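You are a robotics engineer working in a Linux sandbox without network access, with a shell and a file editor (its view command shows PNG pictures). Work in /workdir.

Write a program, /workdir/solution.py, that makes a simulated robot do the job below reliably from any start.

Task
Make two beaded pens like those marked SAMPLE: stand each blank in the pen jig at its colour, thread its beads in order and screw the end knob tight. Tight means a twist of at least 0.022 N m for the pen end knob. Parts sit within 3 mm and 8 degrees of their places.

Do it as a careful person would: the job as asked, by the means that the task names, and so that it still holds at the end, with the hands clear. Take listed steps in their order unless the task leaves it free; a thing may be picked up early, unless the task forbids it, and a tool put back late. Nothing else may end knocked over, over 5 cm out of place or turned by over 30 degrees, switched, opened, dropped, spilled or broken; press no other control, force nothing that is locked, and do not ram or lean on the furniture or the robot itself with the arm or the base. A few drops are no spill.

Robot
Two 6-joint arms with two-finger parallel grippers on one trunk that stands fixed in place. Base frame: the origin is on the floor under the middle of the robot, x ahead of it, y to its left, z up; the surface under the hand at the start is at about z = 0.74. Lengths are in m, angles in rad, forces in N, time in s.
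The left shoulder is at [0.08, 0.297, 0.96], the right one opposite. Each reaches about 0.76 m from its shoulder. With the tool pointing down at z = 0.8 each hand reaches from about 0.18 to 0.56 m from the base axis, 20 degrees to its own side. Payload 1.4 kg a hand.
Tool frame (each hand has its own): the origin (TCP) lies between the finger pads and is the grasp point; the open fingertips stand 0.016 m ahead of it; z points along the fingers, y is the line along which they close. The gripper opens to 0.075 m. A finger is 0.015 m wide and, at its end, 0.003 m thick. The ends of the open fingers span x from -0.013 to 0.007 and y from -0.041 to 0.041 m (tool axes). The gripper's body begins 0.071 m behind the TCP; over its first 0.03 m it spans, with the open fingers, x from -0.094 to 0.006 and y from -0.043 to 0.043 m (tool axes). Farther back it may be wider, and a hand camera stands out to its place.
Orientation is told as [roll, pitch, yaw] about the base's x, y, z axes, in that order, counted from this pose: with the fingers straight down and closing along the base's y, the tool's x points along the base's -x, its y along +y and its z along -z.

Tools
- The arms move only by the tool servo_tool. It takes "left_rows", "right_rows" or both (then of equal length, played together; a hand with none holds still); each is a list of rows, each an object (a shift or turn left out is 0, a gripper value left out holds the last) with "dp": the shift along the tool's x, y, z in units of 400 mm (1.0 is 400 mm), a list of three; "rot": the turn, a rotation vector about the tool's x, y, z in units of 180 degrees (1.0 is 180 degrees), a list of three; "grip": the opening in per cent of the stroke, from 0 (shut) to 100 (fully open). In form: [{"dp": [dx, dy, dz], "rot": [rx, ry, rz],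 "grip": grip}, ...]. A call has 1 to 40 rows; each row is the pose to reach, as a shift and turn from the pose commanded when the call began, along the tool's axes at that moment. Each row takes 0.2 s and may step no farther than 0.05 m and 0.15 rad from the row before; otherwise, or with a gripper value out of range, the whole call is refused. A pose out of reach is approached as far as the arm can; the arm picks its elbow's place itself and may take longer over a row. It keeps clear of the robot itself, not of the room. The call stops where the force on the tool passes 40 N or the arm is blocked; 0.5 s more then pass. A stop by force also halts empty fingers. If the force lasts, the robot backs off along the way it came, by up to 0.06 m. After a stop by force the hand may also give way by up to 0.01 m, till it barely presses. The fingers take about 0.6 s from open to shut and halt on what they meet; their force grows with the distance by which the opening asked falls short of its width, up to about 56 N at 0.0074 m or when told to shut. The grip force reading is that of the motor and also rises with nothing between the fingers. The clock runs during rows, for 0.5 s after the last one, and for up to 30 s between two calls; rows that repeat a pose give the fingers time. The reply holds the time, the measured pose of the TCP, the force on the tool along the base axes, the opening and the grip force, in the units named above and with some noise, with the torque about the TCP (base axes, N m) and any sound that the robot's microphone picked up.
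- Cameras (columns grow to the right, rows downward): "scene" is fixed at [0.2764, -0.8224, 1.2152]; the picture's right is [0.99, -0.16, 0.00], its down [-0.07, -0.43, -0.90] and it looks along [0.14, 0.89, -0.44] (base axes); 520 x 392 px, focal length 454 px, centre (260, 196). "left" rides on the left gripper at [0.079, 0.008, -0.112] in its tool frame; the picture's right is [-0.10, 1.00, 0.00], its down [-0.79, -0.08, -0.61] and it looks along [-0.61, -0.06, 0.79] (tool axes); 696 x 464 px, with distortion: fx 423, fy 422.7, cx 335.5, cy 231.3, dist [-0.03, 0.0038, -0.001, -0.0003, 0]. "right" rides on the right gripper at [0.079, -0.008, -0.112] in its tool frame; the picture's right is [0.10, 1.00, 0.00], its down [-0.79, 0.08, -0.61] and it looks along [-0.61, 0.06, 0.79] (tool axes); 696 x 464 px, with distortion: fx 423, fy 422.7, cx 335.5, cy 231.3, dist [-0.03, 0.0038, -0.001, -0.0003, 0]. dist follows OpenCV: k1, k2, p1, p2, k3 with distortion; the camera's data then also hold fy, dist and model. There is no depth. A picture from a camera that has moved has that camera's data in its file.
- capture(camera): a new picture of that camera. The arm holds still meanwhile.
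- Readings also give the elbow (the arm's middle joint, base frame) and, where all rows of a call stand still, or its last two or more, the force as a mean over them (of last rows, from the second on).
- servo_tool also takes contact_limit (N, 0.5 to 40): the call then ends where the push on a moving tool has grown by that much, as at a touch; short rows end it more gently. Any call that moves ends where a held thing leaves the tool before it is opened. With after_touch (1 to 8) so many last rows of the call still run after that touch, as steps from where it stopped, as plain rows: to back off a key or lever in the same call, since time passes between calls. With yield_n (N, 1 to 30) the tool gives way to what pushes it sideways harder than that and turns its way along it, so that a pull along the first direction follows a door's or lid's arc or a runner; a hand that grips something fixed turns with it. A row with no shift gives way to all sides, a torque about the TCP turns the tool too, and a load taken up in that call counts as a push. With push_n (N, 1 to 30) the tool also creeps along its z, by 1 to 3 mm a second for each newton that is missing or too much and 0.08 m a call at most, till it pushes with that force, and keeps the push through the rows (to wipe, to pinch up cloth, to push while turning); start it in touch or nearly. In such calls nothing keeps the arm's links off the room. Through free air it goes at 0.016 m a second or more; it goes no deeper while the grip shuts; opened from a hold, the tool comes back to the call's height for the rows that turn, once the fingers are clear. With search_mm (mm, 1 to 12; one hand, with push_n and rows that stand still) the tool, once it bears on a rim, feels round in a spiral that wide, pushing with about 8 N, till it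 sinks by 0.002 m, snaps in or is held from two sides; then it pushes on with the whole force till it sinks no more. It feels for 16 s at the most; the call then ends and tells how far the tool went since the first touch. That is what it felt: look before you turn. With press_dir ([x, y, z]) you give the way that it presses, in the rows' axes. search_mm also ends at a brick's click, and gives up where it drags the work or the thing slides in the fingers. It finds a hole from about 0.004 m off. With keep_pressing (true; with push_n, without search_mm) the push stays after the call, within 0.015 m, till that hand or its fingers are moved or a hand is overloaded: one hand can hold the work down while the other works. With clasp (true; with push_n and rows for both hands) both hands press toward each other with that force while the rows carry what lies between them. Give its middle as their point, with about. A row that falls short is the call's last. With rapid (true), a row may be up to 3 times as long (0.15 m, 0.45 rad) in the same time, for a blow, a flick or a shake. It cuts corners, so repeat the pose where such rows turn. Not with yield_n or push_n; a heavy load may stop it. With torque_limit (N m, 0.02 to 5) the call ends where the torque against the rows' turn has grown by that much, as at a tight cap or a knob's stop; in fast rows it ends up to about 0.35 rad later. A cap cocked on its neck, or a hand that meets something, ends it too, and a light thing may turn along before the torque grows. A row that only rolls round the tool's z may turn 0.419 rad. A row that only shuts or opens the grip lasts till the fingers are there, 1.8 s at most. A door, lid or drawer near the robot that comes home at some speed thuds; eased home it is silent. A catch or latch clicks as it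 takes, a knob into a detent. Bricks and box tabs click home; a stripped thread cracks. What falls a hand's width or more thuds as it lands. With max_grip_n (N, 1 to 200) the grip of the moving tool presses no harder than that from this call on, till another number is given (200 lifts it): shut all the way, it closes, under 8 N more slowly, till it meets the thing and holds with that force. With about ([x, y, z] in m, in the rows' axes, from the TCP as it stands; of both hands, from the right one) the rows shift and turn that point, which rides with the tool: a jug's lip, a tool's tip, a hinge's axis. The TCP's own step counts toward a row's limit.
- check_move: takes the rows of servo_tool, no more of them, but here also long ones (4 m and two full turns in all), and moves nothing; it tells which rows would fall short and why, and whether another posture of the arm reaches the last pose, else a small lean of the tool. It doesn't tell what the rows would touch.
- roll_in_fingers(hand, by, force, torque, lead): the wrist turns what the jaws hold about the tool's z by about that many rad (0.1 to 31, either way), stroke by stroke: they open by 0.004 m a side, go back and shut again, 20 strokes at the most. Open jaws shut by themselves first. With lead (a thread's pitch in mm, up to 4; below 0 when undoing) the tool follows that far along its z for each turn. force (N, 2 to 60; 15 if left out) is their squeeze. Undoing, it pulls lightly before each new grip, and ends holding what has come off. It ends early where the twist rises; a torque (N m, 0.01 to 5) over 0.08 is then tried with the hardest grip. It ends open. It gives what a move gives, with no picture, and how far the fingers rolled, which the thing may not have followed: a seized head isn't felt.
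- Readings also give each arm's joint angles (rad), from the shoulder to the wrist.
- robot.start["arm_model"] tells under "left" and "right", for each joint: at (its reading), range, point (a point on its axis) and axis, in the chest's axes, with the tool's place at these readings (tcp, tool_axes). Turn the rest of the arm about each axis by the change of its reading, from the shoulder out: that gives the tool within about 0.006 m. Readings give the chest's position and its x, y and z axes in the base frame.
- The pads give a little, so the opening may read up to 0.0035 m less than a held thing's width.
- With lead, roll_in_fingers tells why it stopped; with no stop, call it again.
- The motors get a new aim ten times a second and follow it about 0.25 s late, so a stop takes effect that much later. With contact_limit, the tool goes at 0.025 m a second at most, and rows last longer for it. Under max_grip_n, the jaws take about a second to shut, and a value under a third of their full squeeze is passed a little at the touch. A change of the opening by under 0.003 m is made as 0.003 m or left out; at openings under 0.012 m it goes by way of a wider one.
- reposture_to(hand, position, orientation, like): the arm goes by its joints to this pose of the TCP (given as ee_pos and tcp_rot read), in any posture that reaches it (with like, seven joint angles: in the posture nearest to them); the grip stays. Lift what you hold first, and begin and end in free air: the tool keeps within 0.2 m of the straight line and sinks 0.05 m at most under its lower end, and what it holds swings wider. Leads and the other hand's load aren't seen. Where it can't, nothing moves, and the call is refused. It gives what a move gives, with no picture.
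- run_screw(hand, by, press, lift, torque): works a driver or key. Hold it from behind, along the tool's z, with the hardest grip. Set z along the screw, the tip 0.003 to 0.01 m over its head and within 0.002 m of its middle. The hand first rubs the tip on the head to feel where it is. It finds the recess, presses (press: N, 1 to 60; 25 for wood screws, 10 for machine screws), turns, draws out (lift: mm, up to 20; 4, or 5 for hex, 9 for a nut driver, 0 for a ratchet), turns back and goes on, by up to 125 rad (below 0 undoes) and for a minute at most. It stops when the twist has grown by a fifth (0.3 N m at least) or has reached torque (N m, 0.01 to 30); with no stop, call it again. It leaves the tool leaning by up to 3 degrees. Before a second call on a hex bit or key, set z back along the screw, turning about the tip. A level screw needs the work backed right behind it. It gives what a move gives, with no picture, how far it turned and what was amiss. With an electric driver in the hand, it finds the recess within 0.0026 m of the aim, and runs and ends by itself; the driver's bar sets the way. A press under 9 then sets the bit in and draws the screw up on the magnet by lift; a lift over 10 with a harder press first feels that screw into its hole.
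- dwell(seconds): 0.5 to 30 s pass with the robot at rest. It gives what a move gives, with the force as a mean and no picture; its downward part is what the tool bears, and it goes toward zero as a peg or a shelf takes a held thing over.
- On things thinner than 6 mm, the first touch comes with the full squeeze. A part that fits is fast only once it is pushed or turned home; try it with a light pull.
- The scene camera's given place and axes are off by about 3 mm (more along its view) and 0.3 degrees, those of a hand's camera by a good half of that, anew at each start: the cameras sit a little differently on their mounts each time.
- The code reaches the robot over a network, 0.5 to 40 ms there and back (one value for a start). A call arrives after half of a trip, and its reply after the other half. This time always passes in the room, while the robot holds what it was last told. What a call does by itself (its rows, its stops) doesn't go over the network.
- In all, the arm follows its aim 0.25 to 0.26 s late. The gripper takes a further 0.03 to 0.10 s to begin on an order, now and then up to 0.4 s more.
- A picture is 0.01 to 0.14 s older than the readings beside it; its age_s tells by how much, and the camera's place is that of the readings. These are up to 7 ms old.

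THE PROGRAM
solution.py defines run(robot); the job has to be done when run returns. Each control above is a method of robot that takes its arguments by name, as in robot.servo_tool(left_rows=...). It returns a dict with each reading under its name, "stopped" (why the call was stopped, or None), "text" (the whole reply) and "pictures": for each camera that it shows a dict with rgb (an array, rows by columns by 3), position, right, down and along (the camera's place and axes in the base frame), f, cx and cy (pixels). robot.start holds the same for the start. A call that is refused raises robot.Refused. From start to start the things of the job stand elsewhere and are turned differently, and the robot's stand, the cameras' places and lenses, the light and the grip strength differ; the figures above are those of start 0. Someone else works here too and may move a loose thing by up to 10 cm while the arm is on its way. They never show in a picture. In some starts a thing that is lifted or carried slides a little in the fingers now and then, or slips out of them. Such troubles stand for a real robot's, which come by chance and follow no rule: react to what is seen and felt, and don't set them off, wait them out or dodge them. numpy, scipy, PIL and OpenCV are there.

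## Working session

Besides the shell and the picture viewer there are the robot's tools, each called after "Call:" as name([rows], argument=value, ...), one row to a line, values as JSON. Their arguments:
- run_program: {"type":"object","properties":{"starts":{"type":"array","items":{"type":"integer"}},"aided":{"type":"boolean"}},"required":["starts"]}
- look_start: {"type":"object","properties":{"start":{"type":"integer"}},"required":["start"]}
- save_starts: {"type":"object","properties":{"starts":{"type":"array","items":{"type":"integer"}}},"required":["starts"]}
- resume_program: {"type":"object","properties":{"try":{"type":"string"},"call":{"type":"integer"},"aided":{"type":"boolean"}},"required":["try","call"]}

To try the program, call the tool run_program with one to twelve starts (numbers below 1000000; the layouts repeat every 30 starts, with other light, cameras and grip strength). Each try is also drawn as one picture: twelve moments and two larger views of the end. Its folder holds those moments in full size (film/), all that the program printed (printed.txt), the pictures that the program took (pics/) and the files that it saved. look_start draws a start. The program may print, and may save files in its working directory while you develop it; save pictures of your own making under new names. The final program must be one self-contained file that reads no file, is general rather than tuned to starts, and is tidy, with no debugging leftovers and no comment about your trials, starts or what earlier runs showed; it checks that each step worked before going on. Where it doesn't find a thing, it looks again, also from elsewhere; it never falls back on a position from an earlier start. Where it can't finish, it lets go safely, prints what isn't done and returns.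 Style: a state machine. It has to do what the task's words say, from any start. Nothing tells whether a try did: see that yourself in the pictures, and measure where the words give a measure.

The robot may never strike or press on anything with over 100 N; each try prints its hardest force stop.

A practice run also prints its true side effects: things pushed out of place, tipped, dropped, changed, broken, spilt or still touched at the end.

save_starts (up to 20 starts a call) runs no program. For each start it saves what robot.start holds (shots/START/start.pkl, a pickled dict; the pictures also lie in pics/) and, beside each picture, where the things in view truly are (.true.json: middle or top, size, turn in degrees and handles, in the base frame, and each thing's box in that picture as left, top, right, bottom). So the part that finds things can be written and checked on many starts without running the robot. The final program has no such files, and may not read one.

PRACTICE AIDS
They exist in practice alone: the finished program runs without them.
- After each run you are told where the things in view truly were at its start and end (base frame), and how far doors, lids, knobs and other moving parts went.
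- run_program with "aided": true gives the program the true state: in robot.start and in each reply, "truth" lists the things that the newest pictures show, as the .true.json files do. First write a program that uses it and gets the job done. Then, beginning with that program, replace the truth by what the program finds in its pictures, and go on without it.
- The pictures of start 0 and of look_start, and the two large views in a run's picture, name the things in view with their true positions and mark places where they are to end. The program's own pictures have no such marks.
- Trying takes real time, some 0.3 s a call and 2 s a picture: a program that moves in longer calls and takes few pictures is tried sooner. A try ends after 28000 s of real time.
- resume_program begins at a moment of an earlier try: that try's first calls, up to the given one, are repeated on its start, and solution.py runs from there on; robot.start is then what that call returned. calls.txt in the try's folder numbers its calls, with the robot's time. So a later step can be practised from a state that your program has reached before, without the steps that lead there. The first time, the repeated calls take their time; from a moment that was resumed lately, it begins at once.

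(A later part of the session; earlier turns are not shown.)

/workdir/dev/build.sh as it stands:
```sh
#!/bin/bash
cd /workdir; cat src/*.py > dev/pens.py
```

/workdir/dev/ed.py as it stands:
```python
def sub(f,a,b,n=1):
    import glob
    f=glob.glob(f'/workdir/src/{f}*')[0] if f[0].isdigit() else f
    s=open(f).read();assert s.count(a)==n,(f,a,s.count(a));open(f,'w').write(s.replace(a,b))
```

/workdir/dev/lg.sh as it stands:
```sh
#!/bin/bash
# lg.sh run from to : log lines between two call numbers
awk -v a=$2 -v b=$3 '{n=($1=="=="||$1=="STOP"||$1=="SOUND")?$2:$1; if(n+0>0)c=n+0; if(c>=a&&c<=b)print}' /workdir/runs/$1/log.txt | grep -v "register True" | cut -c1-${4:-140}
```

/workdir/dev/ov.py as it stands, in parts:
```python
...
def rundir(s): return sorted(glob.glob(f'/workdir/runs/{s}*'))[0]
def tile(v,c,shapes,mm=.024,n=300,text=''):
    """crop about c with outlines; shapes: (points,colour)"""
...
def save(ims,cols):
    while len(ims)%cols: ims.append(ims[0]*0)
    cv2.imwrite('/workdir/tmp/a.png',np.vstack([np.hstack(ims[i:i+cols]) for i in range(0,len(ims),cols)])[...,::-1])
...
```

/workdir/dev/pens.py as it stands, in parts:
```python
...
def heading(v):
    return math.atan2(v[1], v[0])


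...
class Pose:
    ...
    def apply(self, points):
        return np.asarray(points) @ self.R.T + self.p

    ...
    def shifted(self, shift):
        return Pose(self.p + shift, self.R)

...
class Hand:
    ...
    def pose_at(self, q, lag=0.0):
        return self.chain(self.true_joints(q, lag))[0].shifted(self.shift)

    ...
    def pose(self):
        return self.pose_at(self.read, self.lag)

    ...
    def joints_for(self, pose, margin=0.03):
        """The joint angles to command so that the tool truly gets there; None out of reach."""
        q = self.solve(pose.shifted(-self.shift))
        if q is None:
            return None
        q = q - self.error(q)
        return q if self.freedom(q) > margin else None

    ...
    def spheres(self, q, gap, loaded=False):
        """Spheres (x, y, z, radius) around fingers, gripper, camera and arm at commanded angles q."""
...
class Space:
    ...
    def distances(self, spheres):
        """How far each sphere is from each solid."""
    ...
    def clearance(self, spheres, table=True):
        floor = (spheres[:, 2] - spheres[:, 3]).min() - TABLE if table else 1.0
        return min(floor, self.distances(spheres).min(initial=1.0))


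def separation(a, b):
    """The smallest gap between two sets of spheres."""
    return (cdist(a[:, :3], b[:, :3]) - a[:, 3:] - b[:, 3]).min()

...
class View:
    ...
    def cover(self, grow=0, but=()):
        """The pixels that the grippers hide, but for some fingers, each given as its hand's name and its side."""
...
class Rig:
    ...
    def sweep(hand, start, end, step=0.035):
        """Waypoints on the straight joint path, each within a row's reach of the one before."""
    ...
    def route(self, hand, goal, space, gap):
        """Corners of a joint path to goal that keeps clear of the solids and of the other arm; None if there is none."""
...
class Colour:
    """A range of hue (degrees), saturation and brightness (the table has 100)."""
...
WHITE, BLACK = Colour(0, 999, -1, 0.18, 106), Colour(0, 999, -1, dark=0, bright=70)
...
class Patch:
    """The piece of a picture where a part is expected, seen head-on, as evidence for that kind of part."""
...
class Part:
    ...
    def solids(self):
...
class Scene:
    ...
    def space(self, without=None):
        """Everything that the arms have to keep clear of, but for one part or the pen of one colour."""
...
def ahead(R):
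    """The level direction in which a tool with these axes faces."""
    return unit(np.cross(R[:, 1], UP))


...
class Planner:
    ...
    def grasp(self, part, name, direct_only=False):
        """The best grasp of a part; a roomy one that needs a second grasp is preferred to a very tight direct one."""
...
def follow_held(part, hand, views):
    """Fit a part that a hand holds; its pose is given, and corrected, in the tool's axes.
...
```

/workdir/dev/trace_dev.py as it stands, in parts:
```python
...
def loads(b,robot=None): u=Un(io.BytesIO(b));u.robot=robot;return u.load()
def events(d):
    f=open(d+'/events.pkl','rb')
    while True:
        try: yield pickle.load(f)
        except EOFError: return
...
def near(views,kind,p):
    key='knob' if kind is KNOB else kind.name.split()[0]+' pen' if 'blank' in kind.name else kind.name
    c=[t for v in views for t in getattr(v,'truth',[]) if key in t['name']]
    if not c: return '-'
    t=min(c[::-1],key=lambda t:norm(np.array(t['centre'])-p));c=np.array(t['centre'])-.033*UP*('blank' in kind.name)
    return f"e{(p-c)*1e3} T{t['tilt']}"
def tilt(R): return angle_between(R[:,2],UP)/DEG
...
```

View /workdir/tmp/a.png

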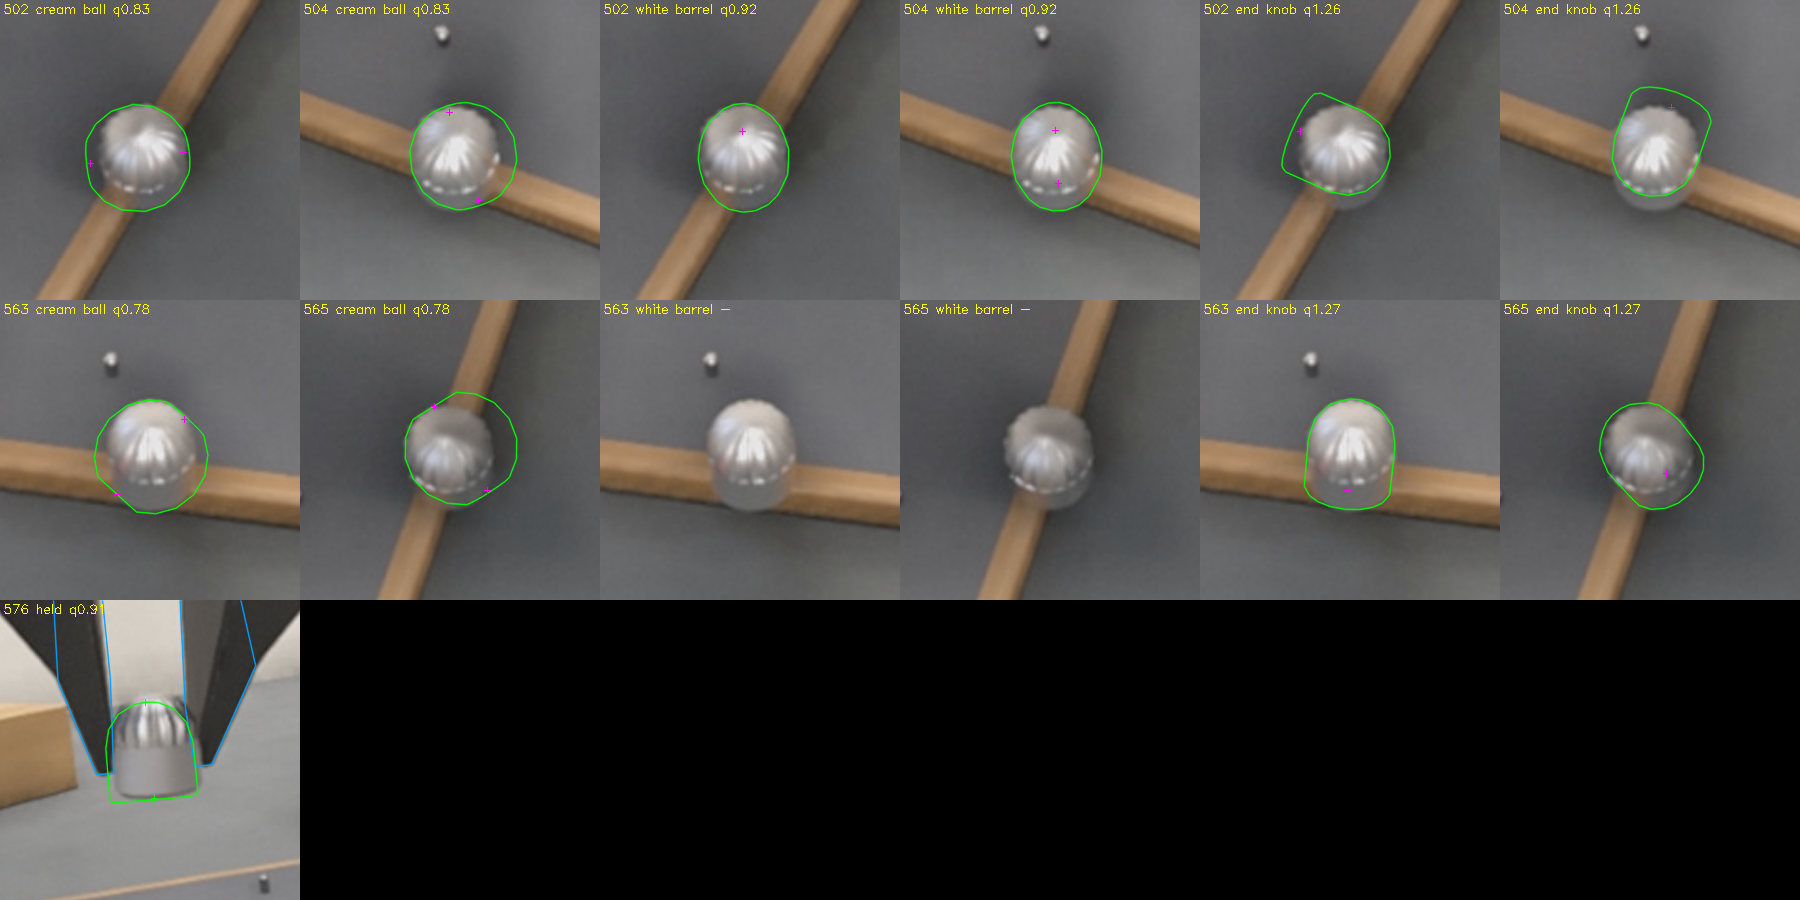

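```bash
cd /workdir && rm -f tmp/a.png && python - <<'E'
import sys;sys.path.insert(0,'dev')
from ov import *
ims=[]
for run,cs in (('025_start3',(582,592,601,606,609,613)),('025_start1',(230,240,250,260,270,295))):
    ev=[(c,b,r) for c,st,name,b,r in events(rundir(run)) if name=='follow_held']
    for c0 in cs:
        c,b,r=min(ev,key=lambda e:abs(e[0]-c0))
        (part,hand,vs),k=loads(b)
        for v in vs: ims.append(tile(v,hand.pose.apply(GRIP),[],.022))
save(ims,6)
E
```

```text
(no output)
```

View /workdir/tmp/a.png

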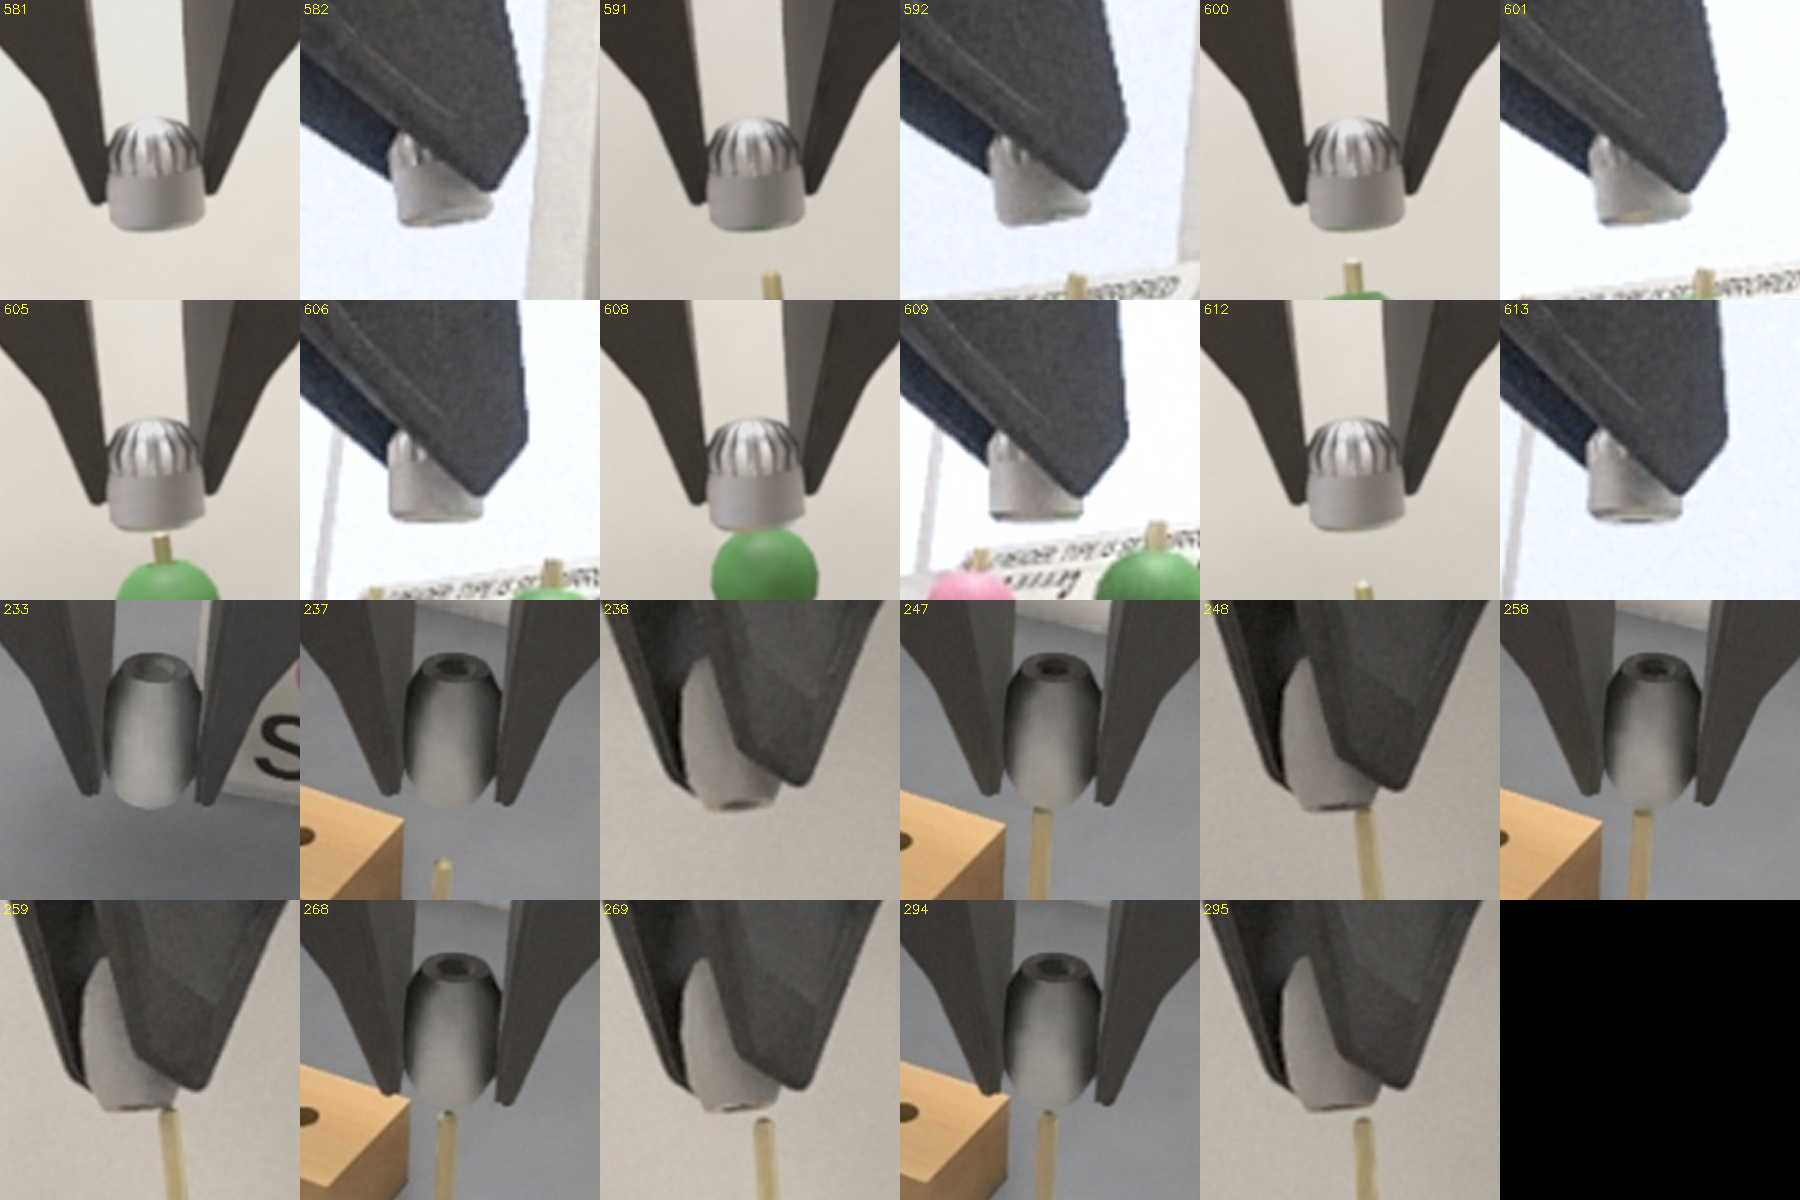

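```bash
cd /workdir && cat dev/ed.py && python - <<'E'
import sys;sys.path.insert(0,'dev')
from ed import sub
sub('50','''def lathe(*profile):''','''class Contrast:
    """Stands in for the colour of a colourless part in a hand: lighter than the fingers and unlike the wall behind."""

    @staticmethod
    def likeness(hsv):
        fingers, wall = np.percentile(hsv[..., 2], (15, 70)) + 1
        terms = [(hsv[..., 2] / fingers - 1.4) / 0.4, (abs(hsv[..., 2] / wall - 1) - 0.04) / 0.1]
        return cv2.morphologyEx(np.clip(terms, 0, 1).prod(0).astype(np.float32), cv2.MORPH_OPEN, np.ones((5, 5)))


def lathe(*profile):''')
sub('50','''WHITE, BLACK = Colour(0, 999, -1, 0.18, 106), Colour(0, 999, -1, dark=0, bright=70)''','''WHITE, BLACK, ANY_COLOUR = Colour(0, 999, -1, 0.18, 106), Colour(0, 999, -1, dark=0, bright=70), Colour(0, 999, -1, dark=-1)''')
sub('75','''    patches = [Patch(own, prior, kind, own.cover(1), 0.011)]
''','''    front, side = (dataclasses.replace(kind, colour=colour) if kind.colour is WHITE else kind for colour in (ANY_COLOUR, Contrast))
    patches = [Patch(own, prior, front, own.cover(1), 0.011)]
''')
sub('75','''patches.append(Patch(view, prior, kind, view.cover(1, but=''','''patches.append(Patch(view, prior, side, view.cover(1, but=''')
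E
cat > dev/reheld.py <<'E'
import sys;sys.path.insert(0,'/workdir/dev')
from ov import *
# re-run follow_held on recorded events, chaining the corrected poses; args: [kinds=a,b] run:a-b ...
ims=[];kinds=None
for spec in sys.argv[1:]:
  if spec.startswith('kinds='): kinds=spec[6:].split(',');continue
  run,rng=spec.split(':');lo,hi=map(int,(rng.split('-')*2)[:2]);last=None
  for c,st,name,b,r in events(rundir(run)):
    if name=='follow_held' and lo<=c<=hi:
        (part,hand,vs),k=loads(b);old=loads(r);t=time.time()
        if kinds and not any(k in part.kind.name for k in kinds): continue
        if st!='pick' and last is not None: part.pose=last
        f=follow_held(part,hand,vs);last=part.pose
        print(c,part.kind.name,len(vs),'q%.2f'%f.quality,'loc',part.pose.p*1e3,'tilt%.1f'%tilt(f.pose.R),near(vs,part.kind,f.pose.p))
        if len(vs)>1: ims+=[tile(v,f.pose.p,[(f.pose.apply(part.kind.points),(0,255,0))],.05 if part.kind.blank else .022,n=220) for v in vs]
n=len(ims)//2;keep=np.unique(np.linspace(0,n-1,min(n,16)).astype(int))
save([ims[2*i+j] for i in keep for j in (0,1)],8)
E
sh dev/build.sh; rm -f tmp/a.png; python dev/reheld.py 025_start3:576-626 025_start1:230-295
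```

```text
def sub(f,a,b,n=1):
    import glob
    f=glob.glob(f'/workdir/src/{f}*')[0] if f[0].isdigit() else f
    s=open(f).read();assert s.count(a)==n,(f,a,s.count(a));open(f,'w').write(s.replace(a,b))
576 end knob 1 q1.32 loc [ 4.6  0.6 11.3] tilt14.8 e[ 0.9  0.4 -1. ] T2
582 end knob 2 q1.38 loc [ 4.5  0.3 10.7] tilt0.2 e[ 3.2  1.3 -0.4] T14
592 end knob 2 q1.41 loc [ 4.6  0.4 10.4] tilt0.2 e[ 0.9  0.5 -1.8] T14
601 end knob 2 q1.43 loc [ 4.6  0.3 10.6] tilt0.2 e[ 2.2  1.  -2.7] T14
606 end knob 2 q1.41 loc [ 4.7  0.4 10.6] tilt7.0 e[ 2.3  1.6 -2.1] T7
609 end knob 2 q1.35 loc [ 4.4  0.4 10.7] tilt6.8 e[ 2.7  1.3 -1.3] T7
613 end knob 2 q1.40 loc [ 4.6  0.4 10.7] tilt7.0 e[ 3.   1.2 -1.7] T7
623 end knob 2 q1.38 loc [ 4.7  0.4 10.6] tilt7.2 e[ 2.1  1.7 -1.9] T7
626 end knob 2 q1.33 loc [ 4.4  0.4 10.7] tilt7.1 e[ 2.7  2.  -1.6] T7
233 white barrel 1 q0.98 loc [-2.6  1.1  9.7] tilt0.7 e[ 0.3  1.2 -0.9] T1
238 white barrel 2 q1.72 loc [-2.6 -0.   9.5] tilt0.1 e[ 1.3 -1.2 -0. ] T0
245 white barrel 2 q1.68 loc [-2.4 -0.1  9.2] tilt0.2 e[ 1.1  0.2 -0.2] T0
248 white barrel 2 q1.65 loc [-2.5 -0.   9.6] tilt1.7 e[ 1.2 -0.3 -0.9] T2
252 white barrel 2 q1.71 loc [-2.5 -0.   9.5] tilt0.3 e[1.9 0.5 0.6] T0
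256 white barrel 2 q1.62 loc [-2.4 -0.1  9.2] tilt0.3 e[1.4 0.2 0.1] T1
259 white barrel 2 q1.63 loc [-2.5 -0.   9.4] tilt1.4 e[ 0.7  0.2 -0.5] T1
263 white barrel 2 q1.69 loc [-2.5 -0.1  9.3] tilt0.3 e[1.2 0.  0.2] T1
269 white barrel 2 q1.62 loc [-2.5 -0.1  9.3] tilt0.1 e[0.9 0.1 0.6] T0
276 white barrel 2 q1.62 loc [-2.5 -0.1  9.4] tilt0.1 e[1.6 0.1 0.1] T1
281 white barrel 2 q1.65 loc [-2.5 -0.1  9.4] tilt0.1 e[ 1.8 -0.2 -0.2] T1
284 white barrel 2 q1.54 loc [-2.4 -0.2  9.1] tilt0.1 e[ 0.8 -0.5  0.5] T1
288 white barrel 2 q1.79 loc [-2.5 -0.   9.3] tilt0.3 e[ 1.3  0.1 -0.1] T1
295 white barrel 2 q1.64 loc [-2.4 -0.1  9.3] tilt0.1 e[ 1.7 -0.3  0.5] T0
```

View /workdir/tmp/a.png

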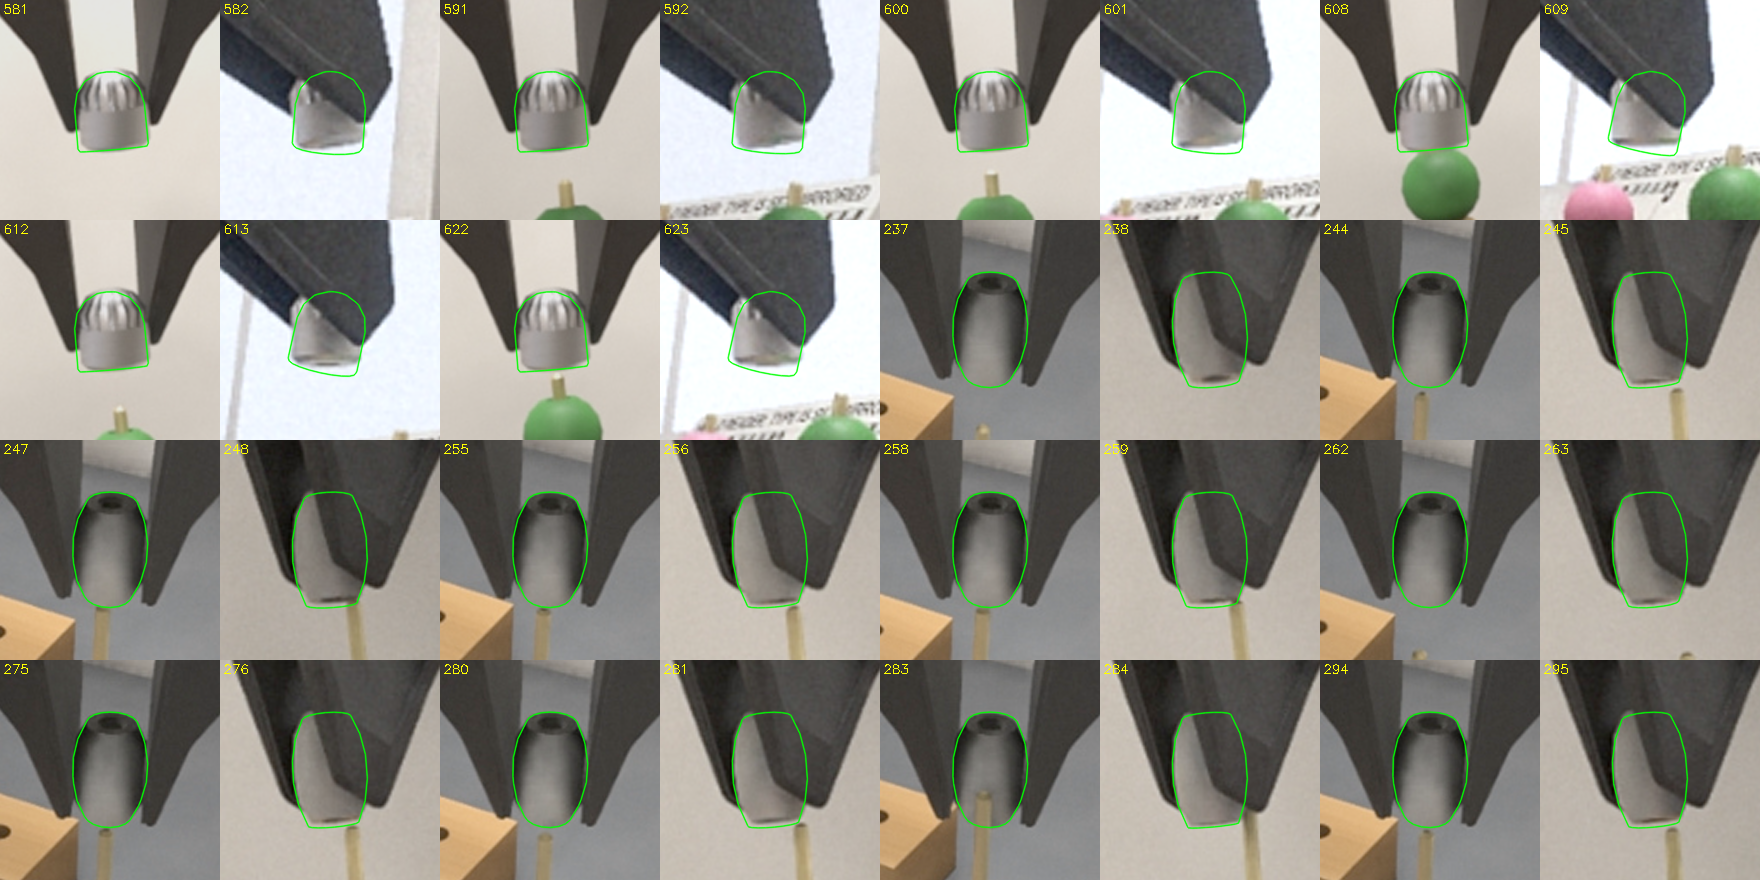

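```bash
cd /workdir && sh dev/lg.sh 025_start0 130 170; ls runs/025_start0/ck runs/025_start1/ck | tail -32 | tr '\n' ' '; sh dev/lg.sh 025_start1 730 800; sh dev/lg.sh 025_start2 440 600 | grep -v "find_marks\|follow_held"
```

```text
   130 follow_loose d[-0.4 -0.1  0.5] e[-0.5  1.2 -1.4] T0
   131 grip 17.0 F14.0 z755.4
   133 follow_held n1 q1.60 seen0.63 loc[ 2.   0.1 10.1] tilt0.8 e[ 0.7  0.5 -0.3] T1
== 133 thread ('pink', 0) t204 real226
   136 settle n1 miss[-0.8 -0.6 -2.3]
   138 follow_held n2 q1.75 seen0.62 loc[ 2.8 -0.2  8.9] tilt0.3 e[ 1.7 -0.8  1.4] T1
   138 find_marks rod q1.61 seen1.00 d[-1.  -1.9 -0.2] at[496.4  -6.1 909.8] foot[-0.7  0.3 11.6]
   143 settle n5 miss[0.1 0.8 0. ]
   145 follow_held n2 q1.67 seen0.63 loc[ 2.7 -0.2  9. ] tilt0.2 e[ 0.5 -0.3  0.2] T1
   145 find_marks rod q1.54 seen0.90 d[-0.5  0.4  0. ] at[495.9  -5.7 909.8] foot[0.6 0.4 3.4]
   148 follow_held n2 q1.68 seen0.63 loc[ 2.7 -0.1  9. ] tilt0.4 e[ 0.8 -0.7  1.2] T1
   148 find_marks rod q1.26 seen0.26 d[0.6 0.1 0. ] at[496.5  -5.6 909.8] foot[-0.7 -0.2 -9.6]
   153 shows_part pink 0 True
== 153 inspect ('pink', 1) t228 real252
inspect: no free way for the left hand
== 153 recover ('pink', 1) t228 real252
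recover: no free way for the left hand
== 153 recover ('pink', 1) t228 real252
recover: no free way for the left hand
Not done: the pink pen lacks gold spacer, red book, gold spacer, pink ball, end knob.
Not done: the teal pen lacks purple cube, yellow daisy, white barrel, gold spacer, green ball, end knob.
413_thread.pkl 493_choose.pkl 493_inspect.pkl 498_pick.pkl 510_thread.pkl 52_choose.pkl 52_inspect.pkl 546_choose.pkl 546_inspect.pkl 551_pick.pkl 562_thread.pkl 57_pick.pkl 635_choose.pkl 635_inspect.pkl 640_pick.pkl 652_thread.pkl 671_choose.pkl 671_inspect.pkl 676_pick.pkl 686_thread.pkl 69_stand.pkl 706_choose.pkl 706_inspect.pkl 711_pick.pkl 721_thread.pkl 738_choose.pkl 738_inspect.pkl 743_pick.pkl 744_recover.pkl 85_choose.pkl 85_inspect.pkl 90_pick.pkl    730 follow_held n2 q2.40 seen0.64 loc[ 4.3 -0.1 12. ] tilt0.0 e[-0.1 -0.6  1.4] T1
   730 find_marks rod q1.74 seen0.82 d[-0. -0.  0.] at[ 499.3 -124.6  909.1] foot[-0.3  0.   4.3]
   733 follow_held n2 q2.08 seen0.63 loc[ 4.5  0.5 12. ] tilt0.1 e[-0.6 -0.2  1.5] T1
   733 find_marks rod q1.33 seen0.27 d[-0.3 -0.2  0. ] at[ 499.  -124.8  909.1] foot[-0.6  0.6 -8.6]
   738 shows_part teal 3 True
== 738 inspect ('teal', 4) t950 real993
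   743 locate green ball q2.01 at[507.2  34.8 746.4] tilt0 e[-0.8 -1.2 -1.6] T0
== 743 pick ('teal', 4) t961 real1000
   grasp right 40/25 g14 z1>22/25
pick: no free way for the right hand
Not done: the pink pen lacks end knob.
Not done: the teal pen lacks green ball, end knob.
   440 shows_part pink 3 True
== 440 inspect ('pink', 4) t560 real599
   445 locate pink ball None
inspect: the pink ball is no longer where it was
== 445 recover ('pink', 4) t572 real606
   451 shows_part pink 3 True
== 451 survey ('pink', 4) t581 real614
   495 find_loose None
== 495 inspect ('teal', 0) t617 real667
   500 locate purple cube q1.55 at[514.3 107.  751.4] tilt151 e[-0.7 -0.  -0.6] T40
== 500 pick ('teal', 0) t647 real682
   grasp right 37/33 g14 z7>22/60
   503 follow_loose d[-0.3  0.8  0.2] e[-1.   0.8 -0.3] T40
pick: out of reach for the right hand
== 503 recover ('teal', 0) t656 real688
   510 shows_part teal -1 True
== 510 survey ('teal', 0) t673 real700
   554 find_loose None
== 554 inspect ('pink', 4) t709 real752
   559 locate pink ball q2.18 at[388.3 -50.9 748.9] tilt0 e[0.3 1.1 0.9] T0
== 559 pick ('pink', 4) t738 real767
   grasp right 40/25 g14 z1>29/25
   561 follow_loose d[-1.1 -0.4  0.8] e[-0.8  0.7  1.6] T0
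   562 settle n1 miss[0.9 2.1 1.3]
   563 follow_loose d[-0.5  0.  -0.1] e[-0.2  1.1  0.7] T0
   567 settle n4 miss[ 0.6 -0.5  0.2]
   568 follow_loose d[ 0.   0.1 -0. ] e[-0.2  1.2  0.7] T0
   569 grip 17.0 F16.7 z749.5
== 571 thread ('pink', 4) t754 real779
   574 settle n1 miss[-1.2  0.4  2.8]
   578 settle n2 miss[-0.4  0.3 -0.1]
   588 shows_part pink 4 True
== 588 inspect ('teal', 0) t772 real803
   593 locate purple cube q1.48 at[515.  106.7 749.5] tilt24 e[ 0.  -0.3 -2.5] T40
== 593 pick ('teal', 0) t782 real810
   grasp right 16/32 g14 z10>22/55
   596 follow_loose d[ 1.1 -1.   0.2] e[ 1.1 -1.3 -2.3] T40
pick: out of reach for the right hand
Not done: the pink pen lacks end knob.
Not done: the teal pen lacks purple cube, yellow daisy, white barrel, gold spacer, green ball, end knob.
```

```bash
cd /workdir && cat > dev/why.py <<'E'
import sys;sys.path.insert(0,'/workdir/dev')
from ov import *
def job_at(run,ck):
    class R: Refused=KeyError
    return loads(open(glob.glob(rundir(run)+'/ck/'+ck+'*')[0],'rb').read(),R())[0]
def report(rig,scene,hand,q,gap,tag):
    other=rig.other(hand);theirs=other.spheres(other.told,other.gap,True);sp=hand.spheres(q,gap,True);space=scene.space()
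    d=space.distances(sp);i,j=np.unravel_index(d.argmin(),d.shape);p=hand.pose_at(q)
    print(tag,hand.name,'tcp',p.p*1e3,'yaw%.0f pitch%.0f'%(heading(ahead(p.R))/DEG,math.atan2(p.R[:,2]@ahead(p.R),-p.R[2,2])/DEG),'q',q/DEG,'clear%.1f'%(space.clearance(sp)*1e3),'sphere',i-len(sp),sp[i]*1e3,'solid',space.solids[j]*1e3,'sep%.1f'%(separation(sp,theirs)*1e3))
E
python - <<'E'
import sys;sys.path.insert(0,'/workdir/dev')
from why import *
j=job_at('025_start0','153_inspect')
for h in j.rig.hands: report(j.rig,j.scene,h,h.told,h.gap,'now');report(j.rig,j.scene,h,h.rest,h.gap,'rest')
h=j.rig.left
for q in j.rig.sweep(h,h.told,h.rest,.02)[:8]: report(j.rig,j.scene,h,q,h.gap,' way')
print(j.rig.route(j.rig.right,j.rig.right.rest,j.scene.space(),.04))
j=job_at('025_start1','744_recover');print(j.exits)
for h in j.rig.hands: report(j.rig,j.scene,h,h.told,h.gap,'now')
g=j.planner.grasp(j.part,j.name);h=g.hand;pose=g.pose.shifted(j.part.pose.p+.05*UP)
for r in (0,.05,.12):
  q=h.joints_for(pose.shifted(r*UP),0)
  if q is not None: report(j.rig,j.scene,h,q,g.gap,'goal%g'%r)
  if q is not None: report(j.rig,j.scene,h,q,.075,'goal open%g'%r)
E
```

```text
now left tcp [426.8  17.6 934.7] yaw-16 pitch80 q [ 42.8  13.  144.1 -58.  111.   32.1] clear64.2 sphere -108 [448.   44.9 911.4   1.5] solid [497.4  -4.2 740.  910.    4.    0.    0.    0. ] sep-6.4
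rest left tcp [ 291.6  330.4 1002.1] yaw-2 pitch16 q [ -7.7 -14.8 112.3  65.4  87.7  -7.3] clear175.0 sphere -188 [299.1 291.5 989.1   1.5] solid [374.2 241.  748.7 764.7   9.1   0.    0.    0. ] sep251.6
now right tcp [462.9 -30.2 913. ] yaw34 pitch25 q [34.6 34.4 75.7 43.3 91.  -2.9] clear28.5 sphere -97 [463.   -8.1 913.4   2.3] solid [497.4  -4.2 740.  910.    4.    0.    0.    0. ] sep-6.4
rest right tcp [ 292.1 -329.5 1002.2] yaw-3 pitch16 q [ -7.7 -14.8 112.3  65.4  87.7  -7.3] clear174.4 sphere -108 [ 292.6 -311.6  988.     1.5] solid [ 330.2 -286.3  740.9  748.9    8.1    0.     0.     0. ] sep274.0
 way left tcp [435.   29.5 931.6] yaw-14 pitch77 q [ 40.8  11.8 142.8 -53.1 110.   30.6] clear61.9 sphere -184 [437.8 -11.3 939.6   1.5] solid [497.4  -4.2 740.  910.    4.    0.    0.    0. ] sep-6.3
 way left tcp [442.2  42.1 928.9] yaw-12 pitch75 q [ 38.8  10.7 141.5 -48.1 109.1  29. ] clear52.5 sphere -184 [445.7   1.1 934.8   1.5] solid [497.4  -4.2 740.  910.    4.    0.    0.    0. ] sep1.4
 way left tcp [448.3  55.4 926.7] yaw-11 pitch72 q [ 36.7   9.6 140.3 -43.2 108.2  27.4] clear47.6 sphere -184 [452.4  14.2 930.5   1.5] solid [497.4  -4.2 740.  910.    4.    0.    0.    0. ] sep7.3
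 way left tcp [453.3  69.3 925. ] yaw-10 pitch70 q [ 34.7   8.5 139.  -38.3 107.3  25.8] clear48.3 sphere -184 [458.   28.  926.7   1.5] solid [497.4  -4.2 740.  910.    4.    0.    0.    0. ] sep14.2
 way left tcp [457.2  83.7 923.8] yaw-8 pitch67 q [ 32.7   7.4 137.7 -33.3 106.3  24.2] clear54.5 sphere -184 [462.4  42.4 923.5   1.5] solid [497.4  -4.2 740.  910.    4.    0.    0.    0. ] sep20.5
 way left tcp [459.9  98.5 923.1] yaw-7 pitch65 q [ 30.7   6.3 136.5 -28.4 105.4  22.7] clear64.8 sphere -184 [465.4  57.3 920.8   1.5] solid [497.4  -4.2 740.  910.    4.    0.    0.    0. ] sep27.6
 way left tcp [461.4 113.6 922.8] yaw-6 pitch62 q [ 28.7   5.2 135.2 -23.4 104.5  21.1] clear77.6 sphere -184 [467.1  72.6 918.8   1.5] solid [497.4  -4.2 740.  910.    4.    0.    0.    0. ] sep32.7
 way left tcp [461.7 128.9 923.1] yaw-6 pitch59 q [ 26.6   4.1 133.9 -18.5 103.5  19.5] clear91.8 sphere -185 [468.8  88.3 919.4   1.5] solid [497.4  -4.2 740.  910.    4.    0.    0.    0. ] sep40.1
[array([ 0.6,  0.7,  0.7,  1.3,  1.6, -0.1]), array([-0.1, -0.3,  2. ,  1.1,  1.5, -0.1])]
{}
now left tcp [288.7 330.  996.6] yaw-6 pitch14 q [ -7.7 -14.8 112.3  65.4  87.7  -7.3] clear168.0 sphere -188 [293.2 291.  982.6   1.5] solid [375.9 178.1 747.9 763.9   9.1   0.    0.    0. ] sep490.4
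now right tcp [ 291.4 -331.2 1006. ] yaw-2 pitch19 q [ -7.7 -14.8 112.3  65.4  87.7  -7.3] clear176.1 sphere -108 [ 292.3 -314.6  991.6    1.5] solid [ 381.2 -298.2  740.   752.     0.     2.    47.5 1518.1] sep490.4
goal0 right tcp [504.8  32.9 806.5] yaw40 pitch25 q [36.6 61.7 51.9 42.7 89.3 -5.5] clear16.2 sphere -27 [506.5 -11.4 876.6  16. ] solid [496.6 -55.5 834.  903.8  13.    0.    0.    0. ] sep234.6
goal open0 right tcp [504.8  32.9 806.5] yaw40 pitch25 q [36.6 61.7 51.9 42.7 89.3 -5.5] clear16.2 sphere -27 [506.5 -11.4 876.6  16. ] solid [496.6 -55.5 834.  903.8  13.    0.    0.    0. ] sep234.6
goal0.05 right tcp [504.8  32.9 856.5] yaw40 pitch25 q [36.6 59.8 44.1 52.4 89.3 -5.5] clear23.4 sphere -27 [506.5 -11.4 926.6  16. ] solid [496.6 -55.5 834.  903.8  13.    0.    0.    0. ] sep230.2
goal open0.05 right tcp [504.8  32.9 856.5] yaw40 pitch25 q [36.6 59.8 44.1 52.4 89.3 -5.5] clear20.2 sphere -114 [529.5 -29.3 906.3   9. ] solid [496.6 -55.5 834.  903.8  13.    0.    0.    0. ] sep225.2
```

```bash
cd /workdir && rm -f tmp/a.png && python dev/ov.py 6 locate,follow_loose 025_start2:445 025_start2:500-503 025_start2:559 025_start2:593-596; python - <<'E'
import sys;sys.path.insert(0,'/workdir/dev')
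from why import *
j=job_at('025_start2','440_inspect')
for p in j.scene.parts: print(p.kind.name,p.pose.p*1e3,'%.2f'%p.quality)
E
```

```text
blue ball [447.2 219.2 756.3] 2.33
pink ball [413.7  -1.6 749.1] 2.26
green ball [478.8  77.  756.5] 2.23
orange cube [ 398.9 -361.3  756.2] 1.90
white barrel [ 364.2 -291.7  759.7] 1.76
purple cube [513.8 106.9 751.4] 1.61
yellow daisy [ 494.2 -496.7  745.5] 1.56
gold spacer [ 368.2 -338.7  752.4] 1.31
gold spacer [576.  404.1 745.3] 0.83
gold spacer [576.  344.8 744.9] 0.81
gold spacer [507.3 339.7 747.9] 0.73
gold spacer [599.1 405.4 749.4] 0.72
gold spacer [597.2 345.6 750. ] 0.70
end knob [436.6 127.9 756.4] 0.85
end knob [494.6 213.8 755.6] 0.84
end knob [ 489.8 -167.4  747.3] 0.81
end knob [703.5 372.2 746.1] 0.64
```

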